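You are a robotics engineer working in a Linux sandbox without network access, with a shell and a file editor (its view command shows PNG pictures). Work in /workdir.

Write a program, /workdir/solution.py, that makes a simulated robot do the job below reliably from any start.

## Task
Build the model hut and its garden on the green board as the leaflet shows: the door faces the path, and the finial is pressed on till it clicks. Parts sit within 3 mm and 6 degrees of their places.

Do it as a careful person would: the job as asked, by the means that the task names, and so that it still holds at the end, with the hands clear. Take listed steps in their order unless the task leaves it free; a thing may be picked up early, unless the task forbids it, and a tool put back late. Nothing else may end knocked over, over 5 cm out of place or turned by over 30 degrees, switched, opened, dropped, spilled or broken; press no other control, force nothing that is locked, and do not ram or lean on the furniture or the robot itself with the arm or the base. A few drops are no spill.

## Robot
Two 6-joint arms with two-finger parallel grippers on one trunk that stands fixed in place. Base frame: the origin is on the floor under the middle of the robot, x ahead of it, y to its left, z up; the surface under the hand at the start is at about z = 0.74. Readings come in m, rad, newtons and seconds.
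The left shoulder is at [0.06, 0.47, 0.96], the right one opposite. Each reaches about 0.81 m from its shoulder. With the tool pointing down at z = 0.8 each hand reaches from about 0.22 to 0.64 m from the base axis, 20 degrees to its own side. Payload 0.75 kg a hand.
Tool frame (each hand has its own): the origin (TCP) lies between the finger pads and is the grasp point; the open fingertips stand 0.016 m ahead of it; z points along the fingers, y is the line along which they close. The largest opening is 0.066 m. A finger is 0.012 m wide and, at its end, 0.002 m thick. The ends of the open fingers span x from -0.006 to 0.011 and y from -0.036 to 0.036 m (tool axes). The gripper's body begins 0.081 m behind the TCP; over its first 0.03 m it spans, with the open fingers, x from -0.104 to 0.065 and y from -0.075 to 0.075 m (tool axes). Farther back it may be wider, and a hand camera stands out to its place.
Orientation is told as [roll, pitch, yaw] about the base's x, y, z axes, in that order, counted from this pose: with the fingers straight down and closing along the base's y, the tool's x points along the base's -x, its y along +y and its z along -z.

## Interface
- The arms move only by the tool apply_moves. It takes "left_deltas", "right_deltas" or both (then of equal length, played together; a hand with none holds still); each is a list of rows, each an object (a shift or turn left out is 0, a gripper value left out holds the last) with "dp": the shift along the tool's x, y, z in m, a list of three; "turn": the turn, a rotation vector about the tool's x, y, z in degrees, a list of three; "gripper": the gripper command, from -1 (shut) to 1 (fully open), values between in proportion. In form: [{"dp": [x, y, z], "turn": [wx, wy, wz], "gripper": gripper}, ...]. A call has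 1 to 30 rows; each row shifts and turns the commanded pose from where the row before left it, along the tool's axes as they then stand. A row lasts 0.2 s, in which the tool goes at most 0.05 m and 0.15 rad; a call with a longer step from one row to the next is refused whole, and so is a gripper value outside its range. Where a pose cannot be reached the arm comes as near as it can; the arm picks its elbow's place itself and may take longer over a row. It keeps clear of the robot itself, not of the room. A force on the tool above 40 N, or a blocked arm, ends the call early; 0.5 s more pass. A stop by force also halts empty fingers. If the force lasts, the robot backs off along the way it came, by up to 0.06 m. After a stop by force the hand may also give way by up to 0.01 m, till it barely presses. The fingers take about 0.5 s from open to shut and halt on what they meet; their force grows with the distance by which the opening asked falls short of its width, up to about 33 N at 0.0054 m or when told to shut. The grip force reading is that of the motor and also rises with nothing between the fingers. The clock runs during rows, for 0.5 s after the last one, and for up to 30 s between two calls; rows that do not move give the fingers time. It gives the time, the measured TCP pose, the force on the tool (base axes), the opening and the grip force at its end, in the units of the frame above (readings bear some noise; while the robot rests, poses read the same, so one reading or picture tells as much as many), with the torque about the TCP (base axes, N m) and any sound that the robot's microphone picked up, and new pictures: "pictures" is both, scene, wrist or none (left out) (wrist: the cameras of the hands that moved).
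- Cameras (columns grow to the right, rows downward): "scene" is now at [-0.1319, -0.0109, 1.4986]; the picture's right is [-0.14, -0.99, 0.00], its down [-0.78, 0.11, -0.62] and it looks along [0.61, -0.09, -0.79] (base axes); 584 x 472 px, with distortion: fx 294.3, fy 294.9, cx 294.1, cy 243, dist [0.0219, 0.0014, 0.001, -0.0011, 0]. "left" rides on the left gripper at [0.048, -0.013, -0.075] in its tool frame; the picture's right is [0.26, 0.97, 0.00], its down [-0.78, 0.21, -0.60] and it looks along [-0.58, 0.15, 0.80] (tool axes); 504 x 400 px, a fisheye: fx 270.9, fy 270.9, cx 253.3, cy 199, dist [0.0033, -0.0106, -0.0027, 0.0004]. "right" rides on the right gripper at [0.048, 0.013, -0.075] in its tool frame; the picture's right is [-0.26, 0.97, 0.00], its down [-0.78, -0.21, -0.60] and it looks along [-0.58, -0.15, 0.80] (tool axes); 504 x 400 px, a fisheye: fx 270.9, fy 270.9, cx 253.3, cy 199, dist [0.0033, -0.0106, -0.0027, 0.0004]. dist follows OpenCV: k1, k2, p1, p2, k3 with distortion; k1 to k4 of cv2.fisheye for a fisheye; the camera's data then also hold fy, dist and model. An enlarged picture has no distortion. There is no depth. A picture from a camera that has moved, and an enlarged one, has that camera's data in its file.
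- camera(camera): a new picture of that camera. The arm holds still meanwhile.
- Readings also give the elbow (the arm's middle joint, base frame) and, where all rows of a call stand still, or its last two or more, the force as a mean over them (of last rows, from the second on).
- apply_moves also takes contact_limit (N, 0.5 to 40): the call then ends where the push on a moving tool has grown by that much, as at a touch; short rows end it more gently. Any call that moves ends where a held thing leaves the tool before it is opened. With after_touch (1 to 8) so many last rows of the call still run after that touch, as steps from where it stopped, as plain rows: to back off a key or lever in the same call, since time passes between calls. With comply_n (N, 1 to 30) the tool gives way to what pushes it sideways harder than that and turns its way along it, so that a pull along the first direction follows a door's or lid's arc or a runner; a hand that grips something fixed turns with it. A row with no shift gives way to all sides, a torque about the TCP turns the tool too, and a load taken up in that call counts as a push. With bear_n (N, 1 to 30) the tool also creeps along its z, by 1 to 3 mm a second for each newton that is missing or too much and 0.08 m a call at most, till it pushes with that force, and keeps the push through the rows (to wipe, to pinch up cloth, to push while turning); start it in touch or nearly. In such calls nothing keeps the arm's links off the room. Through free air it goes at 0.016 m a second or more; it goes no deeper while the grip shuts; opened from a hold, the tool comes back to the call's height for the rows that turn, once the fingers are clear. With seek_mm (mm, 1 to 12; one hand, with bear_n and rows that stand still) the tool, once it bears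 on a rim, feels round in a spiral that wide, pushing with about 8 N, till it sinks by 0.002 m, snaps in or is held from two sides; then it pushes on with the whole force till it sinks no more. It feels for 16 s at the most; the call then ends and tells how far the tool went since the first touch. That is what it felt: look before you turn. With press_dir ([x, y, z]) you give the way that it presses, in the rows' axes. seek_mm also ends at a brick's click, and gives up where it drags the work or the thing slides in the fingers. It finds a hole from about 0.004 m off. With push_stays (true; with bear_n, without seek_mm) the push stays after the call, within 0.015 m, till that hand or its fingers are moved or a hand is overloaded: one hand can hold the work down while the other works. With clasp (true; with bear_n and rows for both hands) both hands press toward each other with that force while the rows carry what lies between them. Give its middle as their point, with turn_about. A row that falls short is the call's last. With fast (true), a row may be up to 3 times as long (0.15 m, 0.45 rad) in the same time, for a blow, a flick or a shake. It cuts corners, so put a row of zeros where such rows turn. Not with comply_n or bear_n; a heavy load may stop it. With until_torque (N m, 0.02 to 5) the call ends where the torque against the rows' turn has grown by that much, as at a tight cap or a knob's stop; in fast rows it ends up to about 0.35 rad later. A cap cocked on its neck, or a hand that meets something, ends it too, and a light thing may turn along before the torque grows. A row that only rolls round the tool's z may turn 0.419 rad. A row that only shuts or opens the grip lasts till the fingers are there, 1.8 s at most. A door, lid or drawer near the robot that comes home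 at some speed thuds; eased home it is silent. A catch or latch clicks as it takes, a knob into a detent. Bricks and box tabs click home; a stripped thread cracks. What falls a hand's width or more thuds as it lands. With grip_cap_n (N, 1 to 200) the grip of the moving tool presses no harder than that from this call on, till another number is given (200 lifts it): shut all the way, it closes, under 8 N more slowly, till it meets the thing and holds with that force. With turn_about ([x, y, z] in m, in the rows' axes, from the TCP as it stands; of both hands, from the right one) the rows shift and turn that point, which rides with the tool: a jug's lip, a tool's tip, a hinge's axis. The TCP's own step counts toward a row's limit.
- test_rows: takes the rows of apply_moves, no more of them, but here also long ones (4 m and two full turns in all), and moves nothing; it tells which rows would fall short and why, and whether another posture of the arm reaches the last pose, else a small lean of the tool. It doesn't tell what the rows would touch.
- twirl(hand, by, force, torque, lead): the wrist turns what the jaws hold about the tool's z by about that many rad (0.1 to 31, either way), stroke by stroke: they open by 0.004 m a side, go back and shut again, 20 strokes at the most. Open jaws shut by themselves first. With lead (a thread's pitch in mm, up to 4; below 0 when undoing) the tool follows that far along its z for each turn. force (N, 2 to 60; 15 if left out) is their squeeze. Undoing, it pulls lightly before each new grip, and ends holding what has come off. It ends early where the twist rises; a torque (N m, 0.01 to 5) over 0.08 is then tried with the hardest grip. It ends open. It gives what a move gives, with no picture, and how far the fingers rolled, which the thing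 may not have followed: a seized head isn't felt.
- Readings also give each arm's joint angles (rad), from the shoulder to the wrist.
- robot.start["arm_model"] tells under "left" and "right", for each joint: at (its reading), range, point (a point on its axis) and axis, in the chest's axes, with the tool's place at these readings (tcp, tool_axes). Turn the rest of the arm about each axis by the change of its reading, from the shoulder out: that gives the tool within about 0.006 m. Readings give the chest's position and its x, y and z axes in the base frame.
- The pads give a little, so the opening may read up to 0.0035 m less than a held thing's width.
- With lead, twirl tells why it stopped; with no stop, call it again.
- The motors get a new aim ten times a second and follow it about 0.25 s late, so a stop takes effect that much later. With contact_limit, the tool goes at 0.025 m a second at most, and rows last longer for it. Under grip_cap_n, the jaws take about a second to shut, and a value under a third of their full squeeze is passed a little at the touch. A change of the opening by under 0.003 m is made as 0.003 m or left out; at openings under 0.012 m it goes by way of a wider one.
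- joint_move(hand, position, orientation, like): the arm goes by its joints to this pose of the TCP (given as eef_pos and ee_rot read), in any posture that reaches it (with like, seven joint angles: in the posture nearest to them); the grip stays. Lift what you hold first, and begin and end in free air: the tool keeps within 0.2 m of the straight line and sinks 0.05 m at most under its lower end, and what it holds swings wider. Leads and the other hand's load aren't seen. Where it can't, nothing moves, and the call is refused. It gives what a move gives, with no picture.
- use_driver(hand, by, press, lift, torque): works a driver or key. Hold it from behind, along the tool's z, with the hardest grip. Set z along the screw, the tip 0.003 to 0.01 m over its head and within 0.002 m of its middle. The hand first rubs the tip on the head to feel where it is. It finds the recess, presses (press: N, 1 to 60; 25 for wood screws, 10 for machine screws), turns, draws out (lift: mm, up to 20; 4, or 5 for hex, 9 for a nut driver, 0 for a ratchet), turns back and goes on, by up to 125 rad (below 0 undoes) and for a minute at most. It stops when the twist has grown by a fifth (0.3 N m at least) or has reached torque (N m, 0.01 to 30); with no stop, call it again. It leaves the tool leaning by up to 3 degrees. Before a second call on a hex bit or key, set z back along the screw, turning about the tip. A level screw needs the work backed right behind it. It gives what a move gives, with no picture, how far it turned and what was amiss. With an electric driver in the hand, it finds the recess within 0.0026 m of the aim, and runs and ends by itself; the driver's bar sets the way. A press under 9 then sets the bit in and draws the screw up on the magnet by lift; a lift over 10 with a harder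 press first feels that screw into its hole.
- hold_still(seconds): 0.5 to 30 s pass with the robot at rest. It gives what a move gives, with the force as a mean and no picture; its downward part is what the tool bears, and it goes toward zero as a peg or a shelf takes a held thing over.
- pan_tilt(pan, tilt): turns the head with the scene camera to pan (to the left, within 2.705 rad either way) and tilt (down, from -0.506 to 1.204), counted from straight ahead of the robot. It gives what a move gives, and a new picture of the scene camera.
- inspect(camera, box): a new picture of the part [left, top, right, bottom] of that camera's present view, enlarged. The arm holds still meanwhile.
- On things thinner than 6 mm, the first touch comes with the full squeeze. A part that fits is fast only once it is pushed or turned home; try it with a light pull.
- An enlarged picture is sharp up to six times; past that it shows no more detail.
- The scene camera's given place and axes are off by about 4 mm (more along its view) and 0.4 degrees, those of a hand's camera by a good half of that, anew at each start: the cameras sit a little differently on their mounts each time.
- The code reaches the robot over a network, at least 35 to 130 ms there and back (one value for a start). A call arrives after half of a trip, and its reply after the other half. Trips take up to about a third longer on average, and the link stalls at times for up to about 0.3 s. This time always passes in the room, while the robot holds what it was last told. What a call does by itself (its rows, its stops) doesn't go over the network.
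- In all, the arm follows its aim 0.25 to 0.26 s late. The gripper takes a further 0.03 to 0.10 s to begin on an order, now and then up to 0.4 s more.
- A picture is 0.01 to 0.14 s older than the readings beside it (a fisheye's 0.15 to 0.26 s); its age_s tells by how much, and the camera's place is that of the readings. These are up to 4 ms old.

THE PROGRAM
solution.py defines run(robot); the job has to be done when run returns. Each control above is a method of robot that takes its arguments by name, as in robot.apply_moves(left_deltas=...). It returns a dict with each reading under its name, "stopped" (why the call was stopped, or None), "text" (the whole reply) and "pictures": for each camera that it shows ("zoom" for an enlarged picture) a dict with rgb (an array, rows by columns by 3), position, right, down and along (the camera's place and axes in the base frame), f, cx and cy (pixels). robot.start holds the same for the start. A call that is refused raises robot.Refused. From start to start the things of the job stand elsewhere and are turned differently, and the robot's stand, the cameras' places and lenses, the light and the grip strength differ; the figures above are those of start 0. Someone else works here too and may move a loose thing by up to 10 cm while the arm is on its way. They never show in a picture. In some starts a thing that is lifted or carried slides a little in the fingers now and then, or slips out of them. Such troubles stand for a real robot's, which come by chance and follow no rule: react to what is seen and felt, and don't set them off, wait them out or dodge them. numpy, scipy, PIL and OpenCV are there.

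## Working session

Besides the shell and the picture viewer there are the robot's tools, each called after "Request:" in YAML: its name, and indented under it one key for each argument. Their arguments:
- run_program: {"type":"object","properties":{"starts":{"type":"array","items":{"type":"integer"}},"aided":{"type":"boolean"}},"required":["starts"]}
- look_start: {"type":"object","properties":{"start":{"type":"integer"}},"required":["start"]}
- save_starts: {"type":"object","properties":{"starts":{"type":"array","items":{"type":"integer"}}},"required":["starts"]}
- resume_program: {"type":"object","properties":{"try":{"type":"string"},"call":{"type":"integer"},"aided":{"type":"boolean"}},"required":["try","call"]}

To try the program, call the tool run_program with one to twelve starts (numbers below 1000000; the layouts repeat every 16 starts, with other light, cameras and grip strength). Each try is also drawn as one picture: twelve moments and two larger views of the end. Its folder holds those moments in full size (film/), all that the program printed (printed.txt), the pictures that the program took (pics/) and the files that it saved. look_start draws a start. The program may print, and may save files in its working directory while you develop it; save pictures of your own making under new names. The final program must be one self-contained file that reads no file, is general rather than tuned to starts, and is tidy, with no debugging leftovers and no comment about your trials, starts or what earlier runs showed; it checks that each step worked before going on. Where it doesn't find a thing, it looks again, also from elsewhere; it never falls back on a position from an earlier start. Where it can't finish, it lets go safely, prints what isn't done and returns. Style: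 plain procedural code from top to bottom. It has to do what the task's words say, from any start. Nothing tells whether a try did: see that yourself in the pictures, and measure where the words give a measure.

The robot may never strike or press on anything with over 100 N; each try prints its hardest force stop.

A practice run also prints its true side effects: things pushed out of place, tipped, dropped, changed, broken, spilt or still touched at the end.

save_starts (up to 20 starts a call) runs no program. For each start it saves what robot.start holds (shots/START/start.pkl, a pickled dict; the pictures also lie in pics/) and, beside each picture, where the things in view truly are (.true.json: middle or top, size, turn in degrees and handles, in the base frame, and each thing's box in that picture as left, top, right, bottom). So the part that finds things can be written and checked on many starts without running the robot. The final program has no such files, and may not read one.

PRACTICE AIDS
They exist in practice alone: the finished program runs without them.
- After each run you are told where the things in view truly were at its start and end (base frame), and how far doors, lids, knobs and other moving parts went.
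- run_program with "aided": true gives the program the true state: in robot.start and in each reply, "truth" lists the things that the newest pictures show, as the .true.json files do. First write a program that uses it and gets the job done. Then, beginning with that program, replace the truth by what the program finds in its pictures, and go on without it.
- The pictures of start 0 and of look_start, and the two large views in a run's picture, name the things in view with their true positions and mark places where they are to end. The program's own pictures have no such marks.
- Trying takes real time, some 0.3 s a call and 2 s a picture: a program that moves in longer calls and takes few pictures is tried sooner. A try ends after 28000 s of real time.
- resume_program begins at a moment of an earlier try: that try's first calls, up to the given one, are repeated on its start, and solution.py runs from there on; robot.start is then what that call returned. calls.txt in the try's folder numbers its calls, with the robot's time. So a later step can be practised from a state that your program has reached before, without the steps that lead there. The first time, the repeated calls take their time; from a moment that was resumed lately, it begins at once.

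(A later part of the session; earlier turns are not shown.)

```bash
cd /workdir; cat src/b_kit.py; cat src/d_arm.py
```

```text
# ---------------------------------------------------------------- the kit

COLOURS = {'table': (215, 180, 135), 'lawn': (125, 195, 105), 'hole': (52, 92, 48), 'path': (245, 222, 165),
           'bark': (112, 66, 46), 'holder': (190, 140, 98), 'wall': (210, 175, 55), 'white': (205, 200, 190),
           'pane': (95, 130, 160), 'tile': (198, 90, 62), 'peg': (220, 170, 112), 'blue': (72, 120, 200),
           'gold': (215, 160, 45), 'fir': (55, 135, 82), 'leaf': (100, 190, 70), 'dark': (42, 40, 40)}
STUFFS = list(COLOURS)

HUT = (-35.0, 30.0)
POST_HOLES = [(HUT[0] + a, HUT[1] + b) for a in (-38, 38) for b in (-38, 38)]
FENCE_SLOTS = [(-92.5, -80.0), (25.0, -80.0), (92.5, -80.0)]
TREE_HOLE = (90.0, 52.0)
BARREL_HOLE = (66.0, -22.0)


def board_solids():
    top = (20, 20.05)
    solids = [box(span(0, 260), span(0, 200), (0, 20), 'lawn')]
    solids += [box(span(x, 21), span(y, 21), top, 'hole', True) for x, y in POST_HOLES]
    solids += [box(span(x, 53), span(y, 7), top, 'hole', True) for x, y in FENCE_SLOTS]
    solids += turned([(8.5, 20), (8.5, 20.05)], 'hole', TREE_HOLE, True)
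    solids += turned([(13.5, 20), (13.5, 20.05)], 'hole', BARREL_HOLE, True)
    path = [(-58, -99), (-12, -99), (-24, -10), (-46, -10)]
    return solids + [hull([(x, y, z) for x, y in path for z in top], 'path', True)]


def post_solids():
    ridges = [box(span(x, 6.5), span(y, 6.5), (0, 80), 'bark') for x in (-6.75, 6.75) for y in (-6.75, 6.75)]
    return ridges + [box(span(0, 11), span(0, 11), (0, 79.98), 'bark')]


def wall_solids(kind):
    """A wall runs along its x; its outer face looks along -y."""
    solids = [box(span(0, 64), span(0, 6), (0, 70), 'wall')]
    if kind == 'door':
        solids.append(box(span(0, 24), (-4.5, -3), (0, 42), 'bark'))
    if kind == 'window':
        solids.append(box(span(0, 24), (-4.5, -3), (28, 52), 'white'))
        solids += [box(span(x, 9), (-4.6, -4.5), span(z, 9), 'pane') for x in (-5.5, 5.5) for z in (34.5, 45.5)]
    return solids


def fence_solids():
    solids = [box(span(0, 52), span(0, 6), (0, 14), 'white'), box(span(0, 50), span(0, 3), (24, 29), 'white')]
    for x in (-21, -7, 7, 21):
        outline = [(x - 4.5, 14), (x + 4.5, 14), (x + 4.5, 36), (x, 42), (x - 4.5, 36)]
        solids.append(hull([(a, y, z) for a, z in outline for y in (-3, 3)], 'white'))
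    return solids


SHAPES = {
    'post': post_solids(),
    'door wall': wall_solids('door'),
    'window wall': wall_solids('window'),
    'plain wall': wall_solids('plain'),
    'fence': fence_solids(),
    'barrel': turned([(13, 0), (13, 41), (12, 42)], 'blue'),
    'finial': turned([(11, 0), (11, 14), (9, 20), (4, 24), (1, 30)], 'gold'),
    'large roof': turned([(70, 6), (63, 28)], 'tile') + turned([(12, 28), (12, 41), (11, 42)], 'peg'),
    'medium roof': turned([(64, 0), (50, 20)], 'tile') + turned([(12, 20), (12, 33), (11, 34)], 'peg'),
    'small roof': turned([(50, 0), (12, 24)], 'tile') + turned([(6, 24), (6, 37), (5, 38)], 'peg'),
    'trunk': turned([(8, 0), (8, 55)], 'bark') + turned([(4, 55), (4, 94), (3, 95)], 'peg'),
    'wide crown': turned([(22, 0), (28, 7), (28, 15), (20, 24)], 'fir'),
    'small crown': turned([(14, 0), (19, 5), (20, 12), (17, 20), (10, 27), (2, 29)], 'leaf'),
}

# The rack tray: x runs along the rows, y from the barrel's end to the posts.
RACK = ([('post', x, 125) for x in (-90, -30, 30, 90)]
        + [('window wall', -55, 60), ('plain wall', 55, 60), ('window wall', -55, -5), ('door wall', 55, -5)]
        + [('fence', x, -70) for x in (-83, 0, 83)] + [('barrel', -55, -125), ('finial', 55, -125)])
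TRAY_FLOOR = 4.0


def rack_solids():
    solids = [box(span(0, 212), span(125, 32), (4, 16), 'holder')]
    solids += [box(span(x, 22), span(125, 22), (16, 16.05), 'bark', True) for kind, x, _ in RACK if kind == 'post']
    for kind, x, y in RACK:
        if 'wall' in kind or kind == 'fence':
            half = 26 if kind == 'fence' else 32
            for side in (-1, 1):
                solids.append(box(span(x + side * (half + 3), 4), span(y, 8), (4, 14), 'holder'))
                solids += [box(span(x + side * (half - 1), 12), span(y + face * 6, 4), (4, 14), 'holder')
                           for face in (-1, 1)]
    return solids


def stand_solids():
    return [box(span(0, 36), span(0, 36), (0, 12), 'holder')]


# ---------------------------------------------------------------- the arms

SIDES = ('left', 'right')
UPPER_ARM, ELBOW_SKEW, FOREARM, WRIST = np.hypot(0.05955, 0.3), np.arctan2(0.05955, 0.3), 0.3, 0.1998
TOOL_AXES = np.array([[0.0, 0, 1], [0, 1, 0], [-1, 0, 0]])
FINGERS_DOWN = np.diag([-1.0, 1, -1])
FINGERTIP = 16.5
FULL_OPENING = 66.0


def chain(arm, q):
    """The tool's pose at these joint angles, and a point and the axis of each joint."""
    waist = rot_z(q[0])
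    fore = waist @ rot_y(q[1] + q[2])
    elbow = arm['shoulder'] + (waist @ rot_y(q[1] + ELBOW_SKEW))[:, 2] * UPPER_ARM
    wrist = elbow + fore[:, 0] * FOREARM
    rolled = fore @ rot_x(q[3])
    R = rolled @ rot_y(q[4]) @ rot_x(q[5]) @ TOOL_AXES
    points = np.array([arm['shoulder'], arm['shoulder'], elbow, wrist, wrist, wrist])
    axes = np.array([UP, waist[:, 1], waist[:, 1], fore[:, 0], rolled[:, 1], R[:, 2]])
    return pose(wrist + R[:, 2] * WRIST, R), points, axes


def tool_at(arm, q):
    return chain(arm, q)[0]


def joints_for(arm, T):
    """Joint angles for a tool pose, elbow up; a pose out of reach gives the stretched arm."""
    w = T[:3, 3] - T[:3, 2] * WRIST - arm['shoulder']
    out, far = np.hypot(w[0], w[1]), length(w)
    upper = np.arctan2(out, w[2]) - np.arccos(min(1.0, (UPPER_ARM ** 2 + far ** 2 - FOREARM ** 2) / (2 * UPPER_ARM * far)))
    fore = np.arctan2(UPPER_ARM * np.cos(upper) - w[2], out - UPPER_ARM * np.sin(upper))
    waist = np.arctan2(w[1], w[0])
    M = (rot_z(waist) @ rot_y(fore)).T @ T[:3, :3] @ TOOL_AXES.T
    return np.array([waist, upper - ELBOW_SKEW, fore - upper + ELBOW_SKEW, np.arctan2(M[1, 0], -M[2, 0]),
                     np.arccos(np.clip(M[0, 0], -1, 1)), np.arctan2(M[0, 1], M[0, 2])])


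def jacobian(arm, q, point=None):
    T, points, axes = chain(arm, q)
    point = T[:3, 3] if point is None else point
    return np.vstack([np.cross(axes, point - points).T, axes.T])


def read_pose(reply, side):
    turn = Rotation.from_euler('xyz', reply[side + '_ee_rot']).as_matrix()
    return pose(reply[side + '_eef_pos'], turn @ FINGERS_DOWN)


def finger_solids(opening):
    solids = []
    for s in (-1, 1):
        y = opening / 2
        blade = ([(a, s * (y + b), FINGERTIP) for a in (-5, 5) for b in (0, 0.8)]
                 + [(a, s * (y + b), -38) for a in (-24, 16.5) for b in (5.5, 20)])
        solids += [hull(blade, 'dark'), box((-28, 25), (s * (y + 5.5), s * (y + 26)), (-58, -38), 'dark'),
                   box((-21, 18), (s * (y + 7), s * (y + 25)), (-82, -58), 'dark')]
    return solids


def palm_solids(side):
    y = -15 if side == 'left' else 15
    return [box((-24, 24), (-77, 77), (-110, -80), 'dark'), box((-36, 36), (-35, 35), (-110, -98), 'dark'),
            box((-30, 28), (-28, 28), (-200, -110), 'dark'), box((-107, -30), (-26, 26), (-142, -96), 'dark'),
            box((24, 66), span(y, 24), (-96, -70), 'dark')]


def make_arm(side, start):
    shoulder = np.array(start['chest position']) + np.array(start['arm_model'][side]['point'][1])
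    arm = {'side': side, 'shoulder': shoulder, 'opening': FULL_OPENING}
    T = read_pose(start, side)
    arm['hand'] = body(side + ' hand', T=T)
    arm['camera'] = body(side + ' camera', T=inverse(T) @ given_pose(start['pictures'][side]), parent=arm['hand'])
    arm['fingers'] = body(side + ' fingers', finger_solids(FULL_OPENING), parent=arm['hand'])
    arm['palm'] = body(side + ' palm', palm_solids(side), parent=arm['hand'])
    arm['q'] = joints_for(arm, T)
    return arm


def hide(view, points, grow):
    """Masks the outline of these points, grown by so many pixels."""
    local = carry(inverse(placed(view['camera'])), points)
    points = points[local[:, 2] > 0.3 * length(local)]
    if len(points) > 2:
        outline = cv2.convexHull(np.clip(pixels(view, points), -4000, 4000).astype(np.int32))
        cv2.fillConvexPoly(view['hidden'], outline, 1)
        cv2.polylines(view['hidden'], [outline], True, 1, int(np.clip(2 * grow, 1, 200)))


def hide_arms(view, arms):
    eye = placed(view['camera'])[:3, 3]
    for arm in arms:
        own = view['camera'] is arm['camera']
        T = placed(arm['hand'])
        for solid in arm['fingers']['solids'] + arm['palm']['solids'][:1 if own else None]:
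            corners = solid['edges'][:, :2]
            along = np.linspace(0, 1, 8)[:, None, None]
            points = carry(T, (corners[:, 0] * along + corners[:, 1] * (1 - along)).reshape(-1, 3))
            near = max(length(points - eye).mean(), 0.06)
            hide(view, points, 2 + view['focal'][0] * (0.6 if own else 3.0) * MM / near)
        if not own:
            _, joints, _ = chain(arm, arm['q'])
            for a, b in ((joints[1], joints[2]), (joints[2], joints[3]), (joints[3], joints[3] + 0.03 * T[:3, 2])):
                points = np.linspace(a, b, 8)
                hide(view, points, view['focal'][0] * 0.055 / length(points - eye).min())
```

```bash
cd /workdir; cat src/c_see.py
```

```text
# ---------------------------------------------------------------- cameras

def given_pose(picture):
    axes = np.array([picture['right'], picture['down'], picture['along']], float).T
    u, _, v = np.linalg.svd(axes)
    return pose(picture['position'], u @ v)


def make_view(picture, camera):
    rgb = np.asarray(picture['rgb'], np.float32)
    return {'camera': camera, 'rgb': rgb, 'log': np.log(cv2.GaussianBlur(rgb, (0, 0), 0.7) + 10),
            'focal': np.array([picture['f'], picture.get('fy', picture['f'])]),
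            'centre': np.array([picture['cx'], picture['cy']]), 'lens': picture.get('model'),
            'dist': picture.get('dist'), 'size': np.array(rgb.shape[1::-1]), 'hidden': np.zeros(rgb.shape[:2], np.uint8)}


def bend(view, x, y, z):
    """Camera coordinates to the picture plane, with the lens's distortion."""
    k = view['dist']
    if view['lens'] == 'fisheye':
        r = np.hypot(x, y) + 1e-12
        a = np.arctan2(r, z)
        b = np.minimum(a, 1.3) ** 2
        scale = a * (1 + b * (k[0] + b * (k[1] + b * (k[2] + b * k[3])))) / r
        return np.stack([x * scale, y * scale], -1)
    z = np.maximum(z, 1e-3)
    x, y = x / z, y / z
    if view['lens'] == 'radial':
        b = x * x + y * y
        scale = 1 + b * (k[0] + b * (k[1] + b * k[4]))
        x, y = (x * scale + 2 * k[2] * x * y + k[3] * (b + 2 * x * x),
                y * scale + k[2] * (b + 2 * y * y) + 2 * k[3] * x * y)
    return np.stack([x, y], -1)


def pixels(view, points):
    local = carry(inverse(placed(view['camera'])), points)
    return bend(view, local[..., 0], local[..., 1], local[..., 2]) * view['focal'] + view['centre']


def rays(view, spots):
    want = (np.asarray(spots, float) - view['centre']) / view['focal']
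    flat = want.copy()
    for _ in range(1 if view['lens'] is None else 5):
        if view['lens'] == 'fisheye':
            a = length(flat)[..., None] + 1e-12
            local = np.concatenate([flat * np.sin(a) / a, np.cos(a)], -1)
        else:
            local = np.concatenate([flat, np.ones_like(flat[..., :1])], -1)
        flat = flat + want - bend(view, local[..., 0], local[..., 1], local[..., 2])
    return unit(local) @ placed(view['camera'])[:3, :3].T


def on_level(view, spots, z):
    eye, way = placed(view['camera'])[:3, 3], rays(view, spots)
    return eye + way * ((z - eye[2]) / way[..., 2])[..., None]


def sample(image, spots):
    spots = np.asarray(spots, np.float32)
    grid = spots.reshape(len(spots), -1, 2)
    found = cv2.remap(image, grid, None, cv2.INTER_LINEAR, borderMode=cv2.BORDER_REPLICATE)
    return found.reshape(spots.shape[:-1] + image.shape[2:])


def in_sight(view, spots, margin=3):
    inside = np.all((spots > margin) & (spots < view['size'] - 1 - margin), -1)
    return inside & (sample(view['hidden'], spots) == 0)


# ---------------------------------------------------------------- what a camera should see

def cast(things, eye, ways):
    """For each ray: the distance to the first solid, its stuff and its normal there."""
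    far = np.full(len(ways), 9.0)
    stuff = np.zeros(len(ways), int)
    normal = np.tile(UP, (len(ways), 1))
    for thing in things:
        T = placed(thing)
        start, local = carry(inverse(T), eye), ways @ T[:3, :3]
        for solid in thing['solids']:
            to = solid['middle'] - start
            along = local @ to
            near = np.flatnonzero((to @ to - along ** 2 < solid['reach'] ** 2) & (along > -solid['reach']))
            if len(near) == 0:
                continue
            way = local[near] + 1e-12
            t, hit, face = cast_hull(solid, start, way) if 'planes' in solid else cast_cone(solid, start, way)
            hit &= (t > 0) & (t < far[near])
            far[near[hit]] = t[hit]
            stuff[near[hit]] = STUFFS.index(solid['stuff'])
            normal[near[hit]] = face[hit] @ T[:3, :3].T
    return far, stuff, normal


def cast_hull(solid, start, way):
    planes = solid['planes']
    rate = way @ planes[:, :3].T
    t = -(planes[:, :3] @ start + planes[:, 3]) / rate
    entering = np.where(rate < 0, t, -9.0)
    first = entering.max(1)
    return first, first < np.where(rate >= 0, t, 9.0).min(1), planes[entering.argmax(1), :3]


def cast_cone(solid, start, way):
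    x, y, r0, z0, r1, z1 = solid['cone']
    slope = (r1 - r0) / (z1 - z0)
    off, r = start[:2] - (x, y), r0 + slope * (start[2] - z0)
    ends = np.sort((np.array([z0, z1]) - start[2]) / way[:, 2:], 1)
    a = (way[:, :2] ** 2).sum(1) - (slope * way[:, 2]) ** 2
    b = way[:, :2] @ off - slope * way[:, 2] * r
    c = off @ off - r * r
    cap = a * ends[:, 0] ** 2 + 2 * b * ends[:, 0] + c <= 0
    root = b * b - a * c
    t = np.where(cap, ends[:, 0], (-b - np.sqrt(np.abs(root))) / a)
    side = unit(np.column_stack([unit(off + t[:, None] * way[:, :2]), np.full(len(t), -slope)]))
    return t, cap | ((root >= 0) & (t >= ends[:, 0]) & (t <= ends[:, 1])), np.where(cap[:, None], -np.sign(way[:, 2:]) * UP, side)


def edge_points(solid, eye, spacing):
    """Points on a solid's edges and outline: rows of (point, tangent, one normal, the other normal)."""
    rows = [np.zeros((0, 4, 3))]
    lines = list(solid.get('edges', []))
    if 'cone' in solid:
        x, y, r0, z0, r1, z1 = solid['cone']
        for r, z, one, other in solid['rings']:
            count = int(np.clip(2 * np.pi * r / spacing, 12, 120))
            a = (np.arange(count) + 0.5) * 2 * np.pi / count
            out = np.column_stack([np.cos(a), np.sin(a), 0 * a])
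            rows.append(np.stack([out * r + (x, y, z), np.cross(UP, out), out * one[0] + UP * one[1],
                                  out * other[0] + UP * other[1]], 1))
        off = eye[:2] - (x, y)
        graze = (r0 + (r1 - r0) / (z1 - z0) * (eye[2] - z0)) / (length(off) + 1e-9)
        if abs(graze) < 1 and not solid['flat']:
            for a in np.arctan2(off[1], off[0]) + np.arccos(graze) * np.array([-1, 1]):
                out = np.array([np.cos(a), np.sin(a), 0])
                lines.append([out * r0 + (x, y, z0), out * r1 + (x, y, z1), -out, out])
    for a, b, one, other in lines:
        count = int(np.clip(np.round(length(b - a) / spacing), 0, 40))
        part = np.empty((count, 4, 3))
        part[:, 0] = a + np.outer((np.arange(count) + 0.5) / max(count, 1), b - a)
        part[:, 1:] = unit(b - a), one, other
        rows.append(part)
    return np.concatenate(rows)


TONE = np.array([[0.577, 0.577, 0.577], [1.77, -1.77, 0.0], [1.02, 1.02, -2.04]])
TONES = np.log(np.array([COLOURS[name] for name in STUFFS]) + 10.0) @ TONE.T


def expected_edges(view, things, others=(), spacing=7.0):
    """The edges of the things that this view should show, with the change of colour across each."""
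    eye = placed(view['camera'])[:3, 3]
    local, owner, own, flat = [], [], [], []
    for index, thing in enumerate(things):
        from_eye = carry(inverse(placed(thing)), eye)
        for solid in thing['solids']:
            gap = spacing * max(length(solid['middle'] - from_eye), 0.05) / view['focal'][0]
            rows = edge_points(solid, from_eye, gap)
            local.append(rows)
            owner += [index] * len(rows)
            own += [STUFFS.index(solid['stuff'])] * len(rows)
            flat += [solid['flat']] * len(rows)
    local, owner, own, flat = np.concatenate(local), np.array(owner, int), np.array(own, int), np.array(flat, bool)
    poses = np.array([placed(thing) for thing in things])[owner]
    world = np.einsum('nij,nkj->nki', poses[:, :3, :3], local)
    points = world[:, 0] + poses[:, :3, 3]
    facing = np.einsum('nki,ni->nk', world[:, 2:], unit(eye - points))
    crease = (facing.min(1) > 0) & ~flat
    sharp = (world[:, 2] * world[:, 3]).sum(1) < 0.85
    spots = pixels(view, points)
    run = pixels(view, points + 1e-4 * world[:, 1]) - spots
    keep = (facing.max(1) > 0) & (sharp | ~crease) & in_sight(view, spots)
    keep &= length(run) > 0.2e-4 * view['focal'][0] / length(points - eye)
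    keep = np.flatnonzero(keep)
    across = unit(run[keep])[:, ::-1] * (1, -1)
    probes = spots[keep, None] + across[:, None] * np.array([-2.6, -0.8, 0, 0.8, 2.6])[:, None]
    far, stuff, normal = cast(list(things) + list(others), eye, rays(view, probes).reshape(-1, 3))
    far, stuff, normal = far.reshape(-1, 5), stuff.reshape(-1, 5), normal.reshape(-1, 5, 3)
    good = (far[:, 2] > length(points[keep] - eye) - 0.7 * MM) & (stuff[:, 0] == stuff[:, 1]) & (stuff[:, 3] == stuff[:, 4])
    good &= (stuff[:, 1] == own[keep]) | (stuff[:, 3] == own[keep])
    coloured = stuff[:, 1] != stuff[:, 3]
    plain = ((normal[:, 0] * normal[:, 1]).sum(1) > 0.9) & ((normal[:, 3] * normal[:, 4]).sum(1) > 0.9)
    good &= np.where(coloured, ~crease[keep], plain & ((normal[:, 1] * normal[:, 3]).sum(1) < 0.85))
    change = np.where(coloured[:, None], TONES[stuff[:, 3]] - TONES[stuff[:, 1]], [1.0, 0, 0])
    keep = keep[good]
    return {'view': view, 'things': list(things), 'owner': owner[keep], 'local': local[keep, 0], 'across': across[good],
            'change': change[good], 'coloured': coloured[good]}


# ---------------------------------------------------------------- fitting poses to edges

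def edge_places(edges):
    poses = np.array([placed(thing) for thing in edges['things']])[edges['owner']]
    return np.einsum('nij,nj->ni', poses[:, :3, :3], edges['local']) + poses[:, :3, 3]


def edge_motion(edges, loose):
    """Where the edge points lie in the picture, and how each freedom of the loose things moves them."""
    view, points = edges['view'], edge_places(edges)
    spots = pixels(view, points)
    slope = np.stack([pixels(view, points + 1e-5 * axis) - spots for axis in np.eye(3)], -1) / 1e-5
    motion = np.zeros((len(points), 2, 6 * len(loose)))
    for k, (thing, _) in enumerate(loose):
        moved = np.array([rides_on(other, thing) for other in edges['things']], float)[edges['owner']]
        moved = moved - rides_on(view['camera'], thing)
        T = placed(thing)
        swing = np.cross(T[:3, :3].T[None], (points - T[:3, 3])[:, None]).transpose(0, 2, 1)
        motion[:, :, 6 * k:6 * k + 6] = moved[:, None, None] * np.concatenate([slope @ T[:3, :3], slope @ swing], -1)
    return spots, motion


def likeness(found, change, coloured):
    """From 0 to 1: how well the change of colour found across an edge suits the one expected."""
    strength = length(found) + 1e-6
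    suit = (found * unit(change)).sum(-1) / strength
    suit = np.where(coloured, np.maximum(suit, 0), np.abs(suit))
    due = np.where(coloured, 0.3 * length(change) + 0.05, 0.2)
    return suit ** 3 * (1 - np.exp(-(strength / due) ** 2))


def match(edges, spots, reach):
    """Seeks each edge across its expected place; gives the offsets in pixels and how sure each is."""
    view, across = edges['view'], edges['across']
    steps = np.arange(-reach - 2, reach + 2.01, 0.5)
    line = spots[:, None] + across[:, None] * steps[:, None]
    side = across[:, None, ::-1] * (1.5, -1.5)
    logs = (sample(view['log'], line - side) + sample(view['log'], line) + sample(view['log'], line + side)) / 3
    tones, bright = logs @ TONE.T, np.exp(logs)
    like = likeness(tones[:, 6:] - tones[:, :-6], edges['change'][:, None], edges['coloured'][:, None])[:, 1:-1]
    sharp = length(bright[:, 4:-2] - bright[:, 2:-4])
    peak = (sharp[:, 1:-1] >= sharp[:, :-2]) & (sharp[:, 1:-1] > sharp[:, 2:]) & in_sight(view, line[:, 4:-4])
    steep = np.sqrt(sharp[:, 1:-1] / (sharp[:, 1:-1].max(1, keepdims=True) + 1e-6))
    best = (like * peak * steep * np.exp(-0.7 * (steps[4:-4] / reach) ** 2)).argmax(1)
    n = np.arange(len(best))
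    a, b, c = sharp[n, best], sharp[n, best + 1], sharp[n, best + 2]
    return steps[4:-4][best] + np.clip(0.25 * (a - c) / (a - 2 * b + c - 1e-9), -0.25, 0.25), (like * peak)[n, best]


def spread_of(loose):
    """A matrix that turns unit noise into steps of the loose things."""
    spread = np.zeros((6 * len(loose), 6 * len(loose)))
    for k, (_, doubt) in enumerate(loose):
        spread[6 * k:6 * k + 6, 6 * k:6 * k + 6] = doubt
    return spread


def doubt(shift, turn, about=(0, 0, 0)):
    """How far a thing may be off along and about its own axes (mm, degrees), turning about a point of it."""
    spread = np.diag(np.concatenate([np.broadcast_to(shift, 3) * MM, np.broadcast_to(turn, 3) * DEG]))
    spread[:3, 3:] = np.cross(about, np.eye(3)).T @ spread[3:, 3:]
    return spread


def nudge(loose, homes, step):
    for k, (thing, _) in enumerate(loose):
        thing['T'] = homes[k] @ step_pose(step[6 * k:6 * k + 6])


def search(groups, loose, tries=500):
    """Random search, coarse to fine, for the poses that lay the colour edges best on the pictures."""
    random = np.random.default_rng(1)
    spread, sets = spread_of(loose), []
    for edges in groups:
        spots, motion = edge_motion(edges, loose)
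        motion = motion @ spread
        pick = random.permutation(np.flatnonzero(edges['coloured'] & (np.abs(motion).max((1, 2)) > 0.3)))[:220]
        if len(pick):
            sets.append((edges, pick, spots[pick], motion[pick]))
    if not sets:
        return
    middle, shape = np.zeros(len(spread)), np.eye(len(spread))
    for level in range(6):
        noise = random.standard_normal((tries * (3 if level == 0 else 1), len(spread)))
        noise[0] = 0
        guesses = middle + noise @ shape.T
        score = -0.15 * (guesses ** 2).sum(1)
        for edges, pick, spots, motion in sets:
            view, across = edges['view'], edges['across'][pick]
            scatter = np.median(length(np.einsum('ni,nij->nj', across, motion @ shape)))
            width = float(np.clip(0.4 * scatter, 1.5, 7.0))
            tones = (cv2.GaussianBlur(view['log'], (0, 0), 0.5 * width) @ TONE.T).astype(np.float32)
            at = spots + (guesses @ motion.reshape(-1, len(spread)).T).reshape(len(guesses), -1, 2)
            found = sample(tones, at + across * width) - sample(tones, at - across * width)
            suit = np.clip((found * edges['change'][pick]).sum(-1) / (length(edges['change'][pick]) ** 2 + 0.02), 0, 1)
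            suit *= likeness(found, edges['change'][pick], True)
            score += np.where(in_sight(view, at), suit, 0.15).sum(1)
        best = guesses[np.argsort(-score)[:tries // 16]]
        middle = 0.5 * (best[0] + best.mean(0))
        shape = np.linalg.cholesky(np.cov(best.T) + 0.08 * shape @ shape.T)
    nudge(loose, [thing['T'] for thing, _ in loose], spread @ middle)


def fit(views, things, loose, others=(), rough=True, spacing=7.0):
    """Moves the loose things (and the cameras on them) till the edges of the things lie on the pictures.

    loose lists (thing, doubt). Gives, by each thing's id, the share of its colour edges found and their number."""
    homes, spread = [thing['T'] for thing, _ in loose], spread_of(loose)
    if rough:
        search([expected_edges(view, things, others, 1.5 * spacing) for view in views], loose)
    now = np.concatenate([step_of(inverse(home) @ thing['T']) for home, (thing, _) in zip(homes, loose)])
    guess = np.linalg.lstsq(spread, now, rcond=1e-9)[0]
    for stage, reach in enumerate((5.0, 3.0, 2.0, 1.5)):
        if stage % 2 == 0:
            groups = [edges for edges in (expected_edges(view, things, others, spacing) for view in views) if len(edges['owner'])]
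        rows, misses, trust = [np.zeros((0, len(spread)))], [np.zeros(0)], [np.zeros(0)]
        for edges in groups:
            spots, motion = edge_motion(edges, loose)
            edges['miss'], edges['like'] = match(edges, spots, reach)
            rows.append(np.einsum('ni,nij->nj', edges['across'], motion) @ spread)
            misses.append(edges['miss'])
            trust.append(edges['like'] * np.where(edges['coloured'], 1.0, 0.4 * (stage > 1)))
        rows, misses, trust = np.concatenate(rows), np.concatenate(misses), np.concatenate(trust)
        step = np.zeros(len(spread))
        for scale in reach * np.array([0.6, 0.45, 0.3, 0.3]):
            weight = 0.6 * trust / (1 + ((misses - rows @ step) / scale) ** 2) ** 1.5
            normal = rows.T @ (rows * weight[:, None]) + np.eye(len(spread))
            step = np.linalg.solve(normal, rows.T @ (weight * misses) - guess)
        guess = guess + step
        nudge(loose, homes, spread @ guess)
    result = {'spread': spread @ np.linalg.cholesky(np.linalg.inv(normal)), 'groups': groups}
    for index, thing in enumerate(things):
        found = [np.zeros(0)] + [(edges['like'] > 0.3)[edges['coloured'] & (edges['owner'] == index)] for edges in groups]
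        found = np.concatenate(found)
        result[id(thing)] = (found.sum() / max(len(found), 1), len(found))
    return result
```

```bash
cd /workdir; cat dev/dv.py dev/xlib.py dev/lt.py dev/e4.py
```

```text
import sys,glob,pickle,time
for f in sorted(glob.glob('/workdir/src/[a-y]_*.py')): exec(compile(open(f).read(),f,'exec'))
sys.path.insert(0,'/workdir/dev')
from lt import tile
np.set_printoptions(linewidth=200,suppress=True,precision=2)
def overlay(view,groups,sc=1.5,label=''):
    im=cv2.resize(np.clip(view['rgb'][:,:,::-1],0,255).astype(np.uint8),None,fx=sc,fy=sc,interpolation=cv2.INTER_CUBIC)
    cs,_=cv2.findContours(cv2.resize(view['hidden'],None,fx=sc,fy=sc,interpolation=0),cv2.RETR_LIST,cv2.CHAIN_APPROX_SIMPLE)
    cv2.drawContours(im,cs,-1,(255,128,0),1)
    for e in groups:
        if e['view'] is not view or not len(e['owner']): continue
        sp=pixels(view,edge_places(e))
        like=e.get('like',np.ones(len(sp)))
        for p,l,c in zip(sp,like,e['coloured']):
            col=((255,0,0) if c else (255,255,0)) if l>0.3 else ((0,0,255) if c else (255,0,255))
            cv2.circle(im,tuple((((p+0.5)*sc-0.5)*16).astype(int)),14,col,-1,cv2.LINE_AA,4)
    cv2.putText(im,label,(3,16),0,0.55,(0,0,255),2)
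    return im
def fmt(v,p=1): return '['+' '.join(('%.'+str(p)+'f')%x for x in np.ravel(v))+']'
def sd(T):
    s=step_of(T); return fmt(s[:3]*1e3)+'mm '+fmt(s[3:]/DEG,2)+'deg'
def start0():
    board=body('board',board_solids(),pose((0.44,-0.047,0.74),rot_z(-86*DEG)))
    rack=body('rack',rack_solids(),pose((0.395,0.255,0.74),rot_z(-90*DEG)))
    parts=[body(k,SHAPES[k],pose(np.array([x,y,4])*MM),rack) for k,x,y in RACK]
    for k,x,y in [('large roof',0.476,-0.301),('medium roof',0.312,-0.317),('small roof',0.296,-0.456),('trunk',0.538,-0.434),('wide crown',0.406,-0.452),('small crown',0.482,-0.441)]:
        parts.append(body(k,SHAPES[k],pose((x,y,0.744),rot_z(-83*DEG))))
    stand=body('stand',stand_solids(),pose((0.538,-0.434,0.744),rot_z(-83*DEG)))
    return board,rack,stand,parts
import numpy as np, cv2, pickle, time
from scipy.spatial.transform import Rotation as Rot
R0=np.diag([-1.,1.,-1.])
SH={'left':np.array([0.06,0.47,0.96]),'right':np.array([0.06,-0.47,0.96])}
def pose(r,h):
    return np.array(r[h+'_eef_pos']), Rot.from_euler('xyz',r[h+'_ee_rot']).as_matrix()@R0
def ori(yaw=0,tilt=0):
    # tilt>0: fingers point to heading yaw, camera underneath
    return Rot.from_euler('xyz',[0,-tilt,yaw],degrees=True).as_matrix()@R0
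def rows(p0,Ra,p1,Rb,step=0.04):
    rv=Rot.from_matrix(Ra.T@Rb).as_rotvec()
    n=int(max(1,np.ceil(np.linalg.norm(p1-p0)/step),np.ceil(np.linalg.norm(rv)/0.13)))
    out=[];R=Ra
    for i in range(n):
        out.append({'dp':list(R.T@(p1-p0)/n),'turn':list(np.degrees(rv/n))})
        R=R@Rot.from_rotvec(rv/n).as_matrix()
    return out
class X:
    def __init__(s,robot):
        s.robot=robot; s.r=robot.start; s.cmd={h:pose(s.r,h) for h in SH}; s.log=[]; s.n=0
    def go(s,h,p,R=None,wait=1,step=0.04,show=True,**kw):
        p0,Ra=s.cmd[h]; R=Ra if R is None else R; p=np.array(p,float)
        t=time.time()
        s.r=s.robot.apply_moves(**{h+'_deltas':rows(p0,Ra,p,R,step)+[{}]*wait},**kw); s.n+=1
        s.cmd[h]=(p,R)
        if show: s.show(h,time.time()-t)
    def grip(s,h,g,n=4,**kw):
        s.r=s.robot.apply_moves(**{h+'_deltas':[{'gripper':g}]+[{}]*n},**kw); s.n+=1; s.show(h)
    def show(s,h,dt=0):
        p,R=s.cmd[h]; pm,Rm=pose(s.r,h)
        print(s.n,'t',s.r['t'],h,'cmd',p.round(4),'err mm',((pm-p)*1e3).round(1),'deg',np.degrees(Rot.from_matrix(Rm@R.T).as_rotvec()).round(2),'F',s.r[h+'_force'],'w',s.r[h+'_gripper_width'],s.r[h+'_grasp_force'],s.r['stopped'],'real %.1f'%dt)
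    def pic(s,cam,box=None,tag=''):
        t=time.time()
        z=s.robot.camera(camera=cam) if box is None else s.robot.inspect(camera=cam,box=list(box))
        s.n+=1
        pc=list(z['pictures'].values())[0]
        pass
        s.log.append({'n':s.n,'cam':cam,'box':box,'tag':tag,'pic':pc,'r':{k:v for k,v in s.r.items() if k!='pictures'}})
        return pc
    def save(s):
        pickle.dump(s.log,open('log.pkl','wb'))
def proj(pc,P):
    d=np.asarray(P,float)-pc['position']; x,y,z=d@pc['right'],d@pc['down'],d@pc['along']
    if pc.get('model')=='fisheye':
        r=np.hypot(x,y); th=np.arctan2(r,z); k=pc['dist']; td=th*(1+k[0]*th**2+k[1]*th**4+k[2]*th**6+k[3]*th**8)
        return np.array([pc['cx']+pc['f']*td*x/r,pc['cy']+pc['f']*td*y/r])
    return np.array([pc['cx']+pc['f']*x/z,pc['cy']+pc['f']*y/z])
def around(pc,P,w,h=None):
    u,v=proj(pc,P); h=h or w; H,W=pc['rgb'].shape[:2]
    u=np.clip(u,20,W-20);v=np.clip(v,20,H-20)
    return [int(max(0,u-w/2)),int(max(0,v-h/2)),int(min(W,u+w/2)),int(min(H,v+h/2))]
CT=np.array([[0,0,1.],[0,1,0],[-1,0,0]])
L1=np.hypot(0.05955,0.3);OFF=np.arctan2(0.05955,0.3);L2=0.3;L3=0.1998
def rx(a): c,s=np.cos(a),np.sin(a); return np.array([[1,0,0],[0,c,-s],[0,s,c]])
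def ry(a): c,s=np.cos(a),np.sin(a); return np.array([[c,0,s],[0,1,0],[-s,0,c]])
def rz(a): c,s=np.cos(a),np.sin(a); return np.array([[c,-s,0],[s,c,0],[0,0,1]])
def fk(h,a):
    Rf=rz(a[0])@ry(a[1]+a[2])
    w=SH[h]+rz(a[0])@ry(a[1]+OFF)@[0,0,L1]+Rf[:,0]*L2
    R=Rf@rx(a[3])@ry(a[4])@rx(a[5])@CT
    return w+R[:,2]*L3,R
def ik(h,p,R):
    w=p-R[:,2]*L3-SH[h]; a1=np.arctan2(w[1],w[0]); r=np.hypot(w[0],w[1]); D=np.hypot(r,w[2])
    if D>L1+L2: return None
    up=np.arctan2(r,w[2])-np.arccos((L1**2+D**2-L2**2)/(2*L1*D))
    a2=up-OFF; fore=np.arctan2(L1*np.cos(up)-w[2],r-L1*np.sin(up))
    M=(rz(a1)@ry(fore)).T@R@CT.T
    return np.array([a1,a2,fore-a2,np.arctan2(M[1,0],-M[2,0]),np.arccos(M[0,0]),np.arctan2(M[0,1],M[0,2])])
def angles(r,h):
    q=r[h+'_joint angles']; s=-1 if h=='left' else 1
    return np.array([s*q[0],q[1],q[3]-np.pi/2,s*q[4],q[5],s*q[6]])
def jrows(h,a0,a1):
    for n in range(1,200):
        P=[fk(h,a0+(a1-a0)*i/n) for i in range(n+1)]
        out=[(P[i][1].T@(P[i+1][0]-P[i][0]),Rot.from_matrix(P[i][1].T@P[i+1][1]).as_rotvec()) for i in range(n)]
        if max(np.linalg.norm(o[0]) for o in out)<0.045 and max(np.linalg.norm(o[1]) for o in out)<0.14: break
    return [{'dp':list(d),'turn':list(np.degrees(w))} for d,w in out]
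def jgo(s,h,p,R=None,wait=1,show=True,a=None,**kw):
    a0=ik(h,*s.cmd[h])
    if a is None:
        R=s.cmd[h][1] if R is None else R
        a=ik(h,np.array(p,float),R)
        if a is None or abs(a[5])>3.0 or a[1]>1.2 or a[4]>2.15: print('unreachable',h,p,a); return False
    rw=jrows(h,a0,a)+[{}]*wait
    while rw:
        s.r=s.robot.apply_moves(**{h+'_deltas':rw[:30]},**kw); s.n+=1; rw=rw[30:]
    s.cmd[h]=fk(h,a)
    s.log.append({'n':s.n,'h':h,'c':a.copy(),'r':{k:v for k,v in s.r.items() if k!='pictures'}})
    if show: s.show(h)
    return True
X.go=jgo
import sys,cv2,numpy as np,pickle
def tile(ims,cols,sc,out):
    ims=[cv2.resize(im,None,fx=sc,fy=sc,interpolation=cv2.INTER_CUBIC if sc>1 else cv2.INTER_AREA) if sc!=1 else im for im in ims]
    H=max(i.shape[0] for i in ims);W=max(i.shape[1] for i in ims)
    ims=[cv2.copyMakeBorder(i,0,H-i.shape[0],0,W-i.shape[1],cv2.BORDER_CONSTANT) for i in ims]
    while len(ims)%cols: ims.append(np.zeros_like(ims[0]))
    cv2.imwrite(out,np.vstack([np.hstack(ims[i:i+cols]) for i in range(0,len(ims),cols)]))
if __name__=='__main__':
    L={e['n']:e for e in pickle.load(open(sys.argv[1],'rb')) if 'pic' in e}
    ims=[]
    for n in sys.argv[4:]:
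        im=L[int(n)]['pic']['rgb'][:,:,::-1].copy(); cv2.putText(im,n,(3,14),0,0.5,(0,0,255),1); ims.append(im)
    tile(ims,int(sys.argv[2]),float(sys.argv[3]),'/workdir/dev/m.png')
def run(robot):
    x=X(robot)
    rng=np.random.default_rng(0)
    sc=robot.start['pictures']['scene']
    tr=robot.start['truth']
    tr=tr['things'] if isinstance(tr,dict) else tr
    b=[t for t in tr if 'board' in t['name']][0]; B=np.array(b['centre'])
    x.log.append({'n':-1,'board':b})
    park={'left':[0.3,0.5,1.1],'right':[0.3,-0.5,1.1]}
    for h in park: x.go(h,park[h],ori(),show=0)
    x.pic('scene',around(sc,B,sc['f']*0.4,sc['f']*0.32),'board')
    for h in park:
        k=0
        while k<12:
            p=B+[rng.uniform(-.08,.03),rng.uniform(-.06,.06),rng.uniform(0.075,0.11)]
            R=ori(rng.uniform(-180,180),rng.uniform(-35,35))
            a=ik(h,p,R)
            if a is None or abs(a[5])>2.9 or a[1]>1.1 or not 0.4<a[4]<2.0 or a[2]<-1.2: continue
            k+=1
            x.go(h,p+[0,0,0.05],R,show=0,wait=0)
            x.go(h,p,R,show=0,wait=1)
            x.pic(h,None,'pose')
            if k%6==0:
                for j in range(6):
                    for d in [0.03,0.005,0.002,-0.06,-0.005,-0.002,0.03]:
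                        a=a.copy(); a[j]+=d*(-1 if j in(1,2) else 1)*(0.6 if j<3 else 1.5)
                        x.go(h,None,a=a,show=0,wait=0)
                        if abs(d)>0.02 : x.pic(h,None,'j%d'%j)
            x.go(h,p+[0,0,0.05],R,show=0,wait=0)
        x.go(h,park[h],ori(),show=0)
    x.save()
```

View /workdir/start0/pics/000_scene.png

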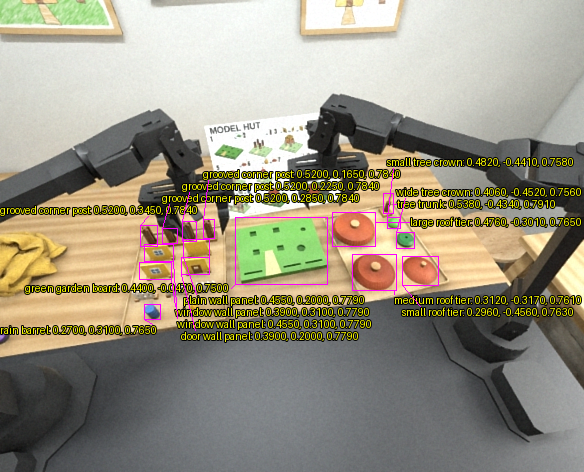

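```bash
cd /workdir; cat dev/t3.py; cat dev/t2.py; python3 dev/lt.py runs/005_start0/log.pkl 3 1.0 3 4 5 6 7 8; python3 -c "
import pickle
L=pickle.load(open('runs/005_start0/log.pkl','rb'))
print([(e['n'],e['cam'],e['box'],e['tag']) for e in L if 'pic' in e])"
```

```text
exec(open('/workdir/dev/dv.py').read())
out=[]
ims=[]
for s in [0,7,14]:
    L=pickle.load(open(f'/workdir/runs/006_start{s}/log.pkl','rb'))
    st=pickle.load(open(f'/workdir/shots/{s}/start.pkl','rb'))
    b=L[0]['board']; board=body('board',board_solids(),pose(np.array(b['centre'])-[0,0,0.01],rot_z(b['yaw']*DEG)))
    arms={h:make_arm(h,st) for h in SIDES}
    P=[e for e in L if 'pic' in e]
    cam=body('head',T=given_pose(P[0]['pic'])); v=make_view(P[0]['pic'],cam)
    r=fit([v],[board],[(cam,doubt(4,0.4)),(board,doubt((0.3,0.3,0),(0,0,0.5)))])
    print(s,sd(board['T']),r[id(board)])
    err={}
    for e in P[1:]:
        h=e['cam']; arm=arms[h]; T=read_pose(e['r'],h); arm['q']=joints_for(arm,T)
        arm['hand']['T']=T@err.get(h,np.eye(4)) if e['tag']!='pose' else T
        v=make_view(e['pic'],arm['camera']); hide_arms(v,[arm])
        t=time.time()
        r=fit([v],[board],[(arm['hand'],doubt(6,3.5,(0,0,-0.12)) if e['tag']=='pose' else doubt(2,1))])
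        r=fit([v],[board],[(arm['hand'],doubt(2,1))],rough=False)
        err[h]=inverse(T)@arm['hand']['T']
        qt=joints_for(arm,arm['hand']['T'])
        if e['tag']=='pose':
            if s==0: print(h[0],e['n'],'%.2f %d'%r[id(board)],'dp',fmt((arm['hand']['T']-T)[:3,3]*1e3),'dr',fmt(vector_of(arm['hand']['T'][:3,:3]@T[:3,:3].T)/DEG),'dq',fmt((qt-arm['q'])*1e3,0),'q',fmt(arm['q'],2),'%.2fs'%(time.time()-t))
            if s==0 and len(ims)<6: ims.append(overlay(v,r['groups'],1.2))
        out.append(dict(s=s,h=h,n=e['n'],tag=e['tag'],T=T,true=arm['hand']['T'],q=arm['q'],score=r[id(board)],sh=arm['shoulder'],spread=r['spread']))
pickle.dump(out,open('/workdir/dev/poses.pkl','wb'))
tile(ims,3,1,'/workdir/dev/m.png')
exec(open('/workdir/dev/dv.py').read())
L={e['n']:e for e in pickle.load(open('/workdir/runs/005_start0/log.pkl','rb')) if 'pic' in e}
def rd(r,h): return pose(r[h+'_eef_pos'],Rotation.from_euler('xyz',r[h+'_ee_rot']).as_matrix()@np.diag([-1.,1,-1]))
def rect(e,h,plane,val,ar,br,S,step):
    T=rd(e['r'],h); cam=body('c',T=inverse(T)@given_pose(e['pic'])); v=make_view(e['pic'],cam)
    A,B=np.meshgrid(np.arange(ar[0],ar[1],1/S),np.arange(br[0],br[1],1/S))
    P=np.stack([A,A*0+val,B] if plane=='y' else [A*0+val,A,B],-1)*MM
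    im=sample(v['rgb'],pixels(v,P)); im=(255*(im/255)**0.5).astype(np.uint8)[:,:,::-1].copy()
    o=im.copy()
    for x in range(ar[0],ar[1],step): cv2.line(o,(int((x-ar[0])*S),0),(int((x-ar[0])*S),3000),(0,255,255),1); cv2.putText(im,str(x),(int((x-ar[0])*S)-8,12),0,0.35,(0,0,255))
    for y in range(br[0],br[1],step): cv2.line(o,(0,int((y-br[0])*S)),(3000,int((y-br[0])*S)),(0,255,255),1); cv2.putText(im,str(y),(0,int((y-br[0])*S)+4),0,0.35,(0,0,255))
    return cv2.addWeighted(im,0.75,o,0.25,0)
ims=[rect(L[104],'right','y',s*33,(-40,40),(-80,30),6,10) for s in(-1,1)]
ims+=[rect(L[98],'right','y',40,(-120,80),(-240,40),2.4,20),rect(L[101],'right','x',0,(-100,100),(-240,40),2.4,20)]
tile(ims,4,1,'/workdir/dev/m.png')
[(3, 'scene', [124, 201, 204, 265], 'part'), (4, 'scene', [159, 197, 239, 261], 'part'), (5, 'scene', [120, 227, 200, 291], 'part'), (6, 'scene', [158, 223, 238, 287], 'part'), (7, 'scene', [117, 267, 197, 331], 'part'), (8, 'scene', [157, 261, 237, 325], 'part'), (9, 'scene', [314, 194, 394, 258], 'part'), (10, 'scene', [334, 236, 414, 300], 'part'), (11, 'scene', [380, 235, 460, 299], 'part'), (12, 'scene', [355, 186, 435, 250], 'part'), (13, 'scene', [217, 203, 297, 267], 'board'), (14, 'scene', [219, 228, 299, 292], 'board'), (15, 'scene', [256, 198, 336, 262], 'board'), (16, 'scene', [261, 223, 341, 287], 'board'), (19, 'left', None, 'ltray'), (20, 'left', [100, 20, 400, 260], 'ltray'), (21, 'left', [218, 82, 348, 212], 'ltray'), (22, 'left', [136, 173, 266, 303], 'ltray'), (27, 'left', None, 'ltray'), (28, 'left', [100, 20, 400, 260], 'ltray'), (29, 'left', [189, 92, 319, 222], 'ltray'), (30, 'left', [97, 72, 227, 202], 'ltray'), (34, 'left', None, 'ltray'), (35, 'left', [100, 20, 400, 260], 'ltray'), (36, 'left', [191, 56, 321, 186], 'ltray'), (37, 'left',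 [256, 109, 386, 239], 'ltray'), (41, 'left', None, 'ltray'), (42, 'left', [100, 20, 400, 260], 'ltray'), (43, 'left', [129, 0, 259, 124], 'ltray'), (44, 'left', [146, 107, 276, 237], 'ltray'), (48, 'left', None, 'ltray'), (49, 'left', [100, 20, 400, 260], 'ltray'), (50, 'left', [107, 0, 237, 102], 'ltray'), (51, 'left', [296, 24, 426, 154], 'ltray'), (52, 'left', [180, 79, 310, 209], 'ltray'), (56, 'left', None, 'ltray'), (57, 'left', [100, 20, 400, 260], 'ltray'), (58, 'left', [151, 58, 281, 188], 'ltray'), (59, 'left', [212, 0, 342, 113], 'ltray'), (64, 'right', None, 'rtray'), (65, 'right', [123, 0, 293, 112], 'rtray'), (66, 'right', [169, 37, 339, 207], 'rtray'), (67, 'right', [198, 119, 368, 289], 'rtray'), (71, 'right', None, 'rtray'), (72, 'right', [108, 48, 278, 218], 'rtray'), (73, 'right', [222, 49, 392, 219], 'rtray'), (77, 'right', None, 'rtray'), (78, 'right', [252, 65, 422, 235], 'rtray'), (79, 'right', [128, 147, 298, 317], 'rtray'), (83, 'right', None, 'rtray'), (84, 'right', [162, 116, 332, 286], 'rtray'), (88, 'right', None, 'rtray'), (89, 'right', [190, 45, 360, 215], 'rtray'), (92, 'scene', [238, 154, 368, 259], 'grip'), (94, 'scene', [238, 154, 368, 259], 'grip'), (97, 'left', None, 'grip'), (98, 'left', [106, 90, 336, 320], 'grip'), (99, 'left', [187, 108, 277, 198], 'grip'), (101, 'left', [106, 90, 336, 320], 'grip'), (102, 'left', [172, 93, 292, 213], 'grip'), (104, 'right', None, 'fing'), (105, 'right', [140, 80, 370, 260], 'fing'), (107, 'right', None, 'fing'), (108, 'right', [140, 80, 370, 260], 'fing'), (110, 'right', None, 'fing'), (111, 'right', [140, 80, 370, 260], 'fing'), (113, 'right', None, 'fing'), (114, 'right', [140, 80, 370, 260], 'fing'), (116, 'right', None, 'fing'), (117, 'right', [140, 80, 370, 260], 'fing'), (119, 'right', None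, 'fing'), (120, 'right', [140, 80, 370, 260], 'fing'), (121, 'left', [172, 93, 292, 213], 'grip')]
```

View /workdir/dev/m.png

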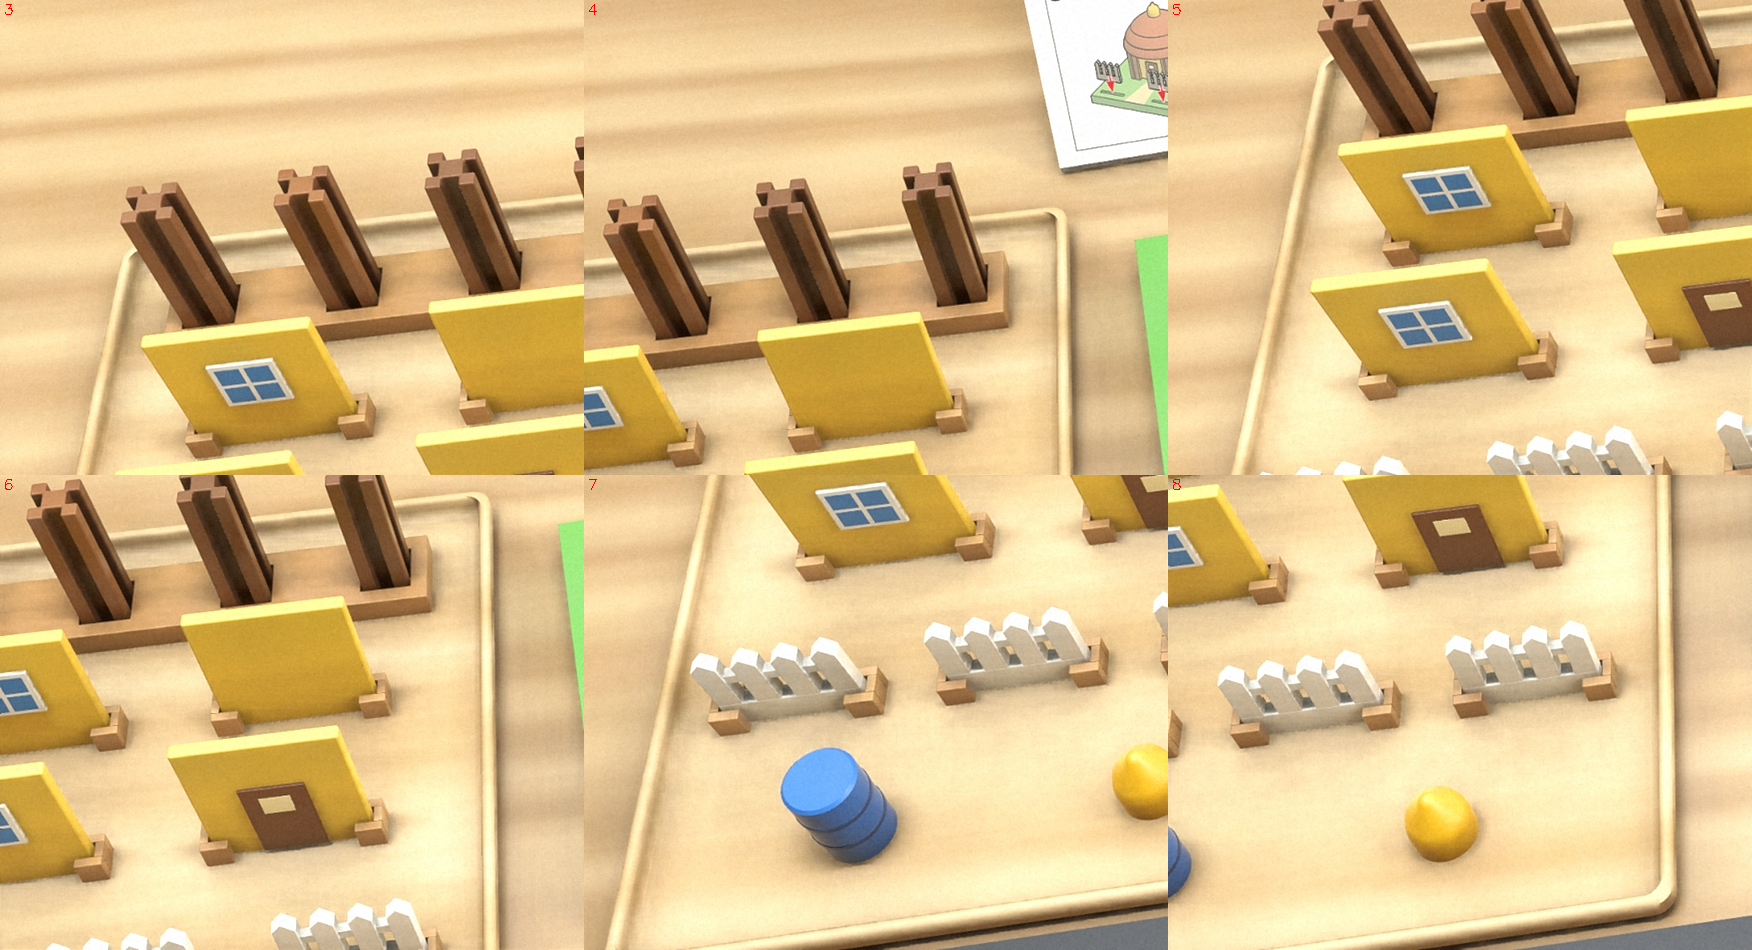

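```bash
cd /workdir; python3 dev/lt.py runs/005_start0/log.pkl 4 0.8 9 10 11 12 13 14 15 16 65 66 72 73 78 79 84 89
```

```text
(no output)
```

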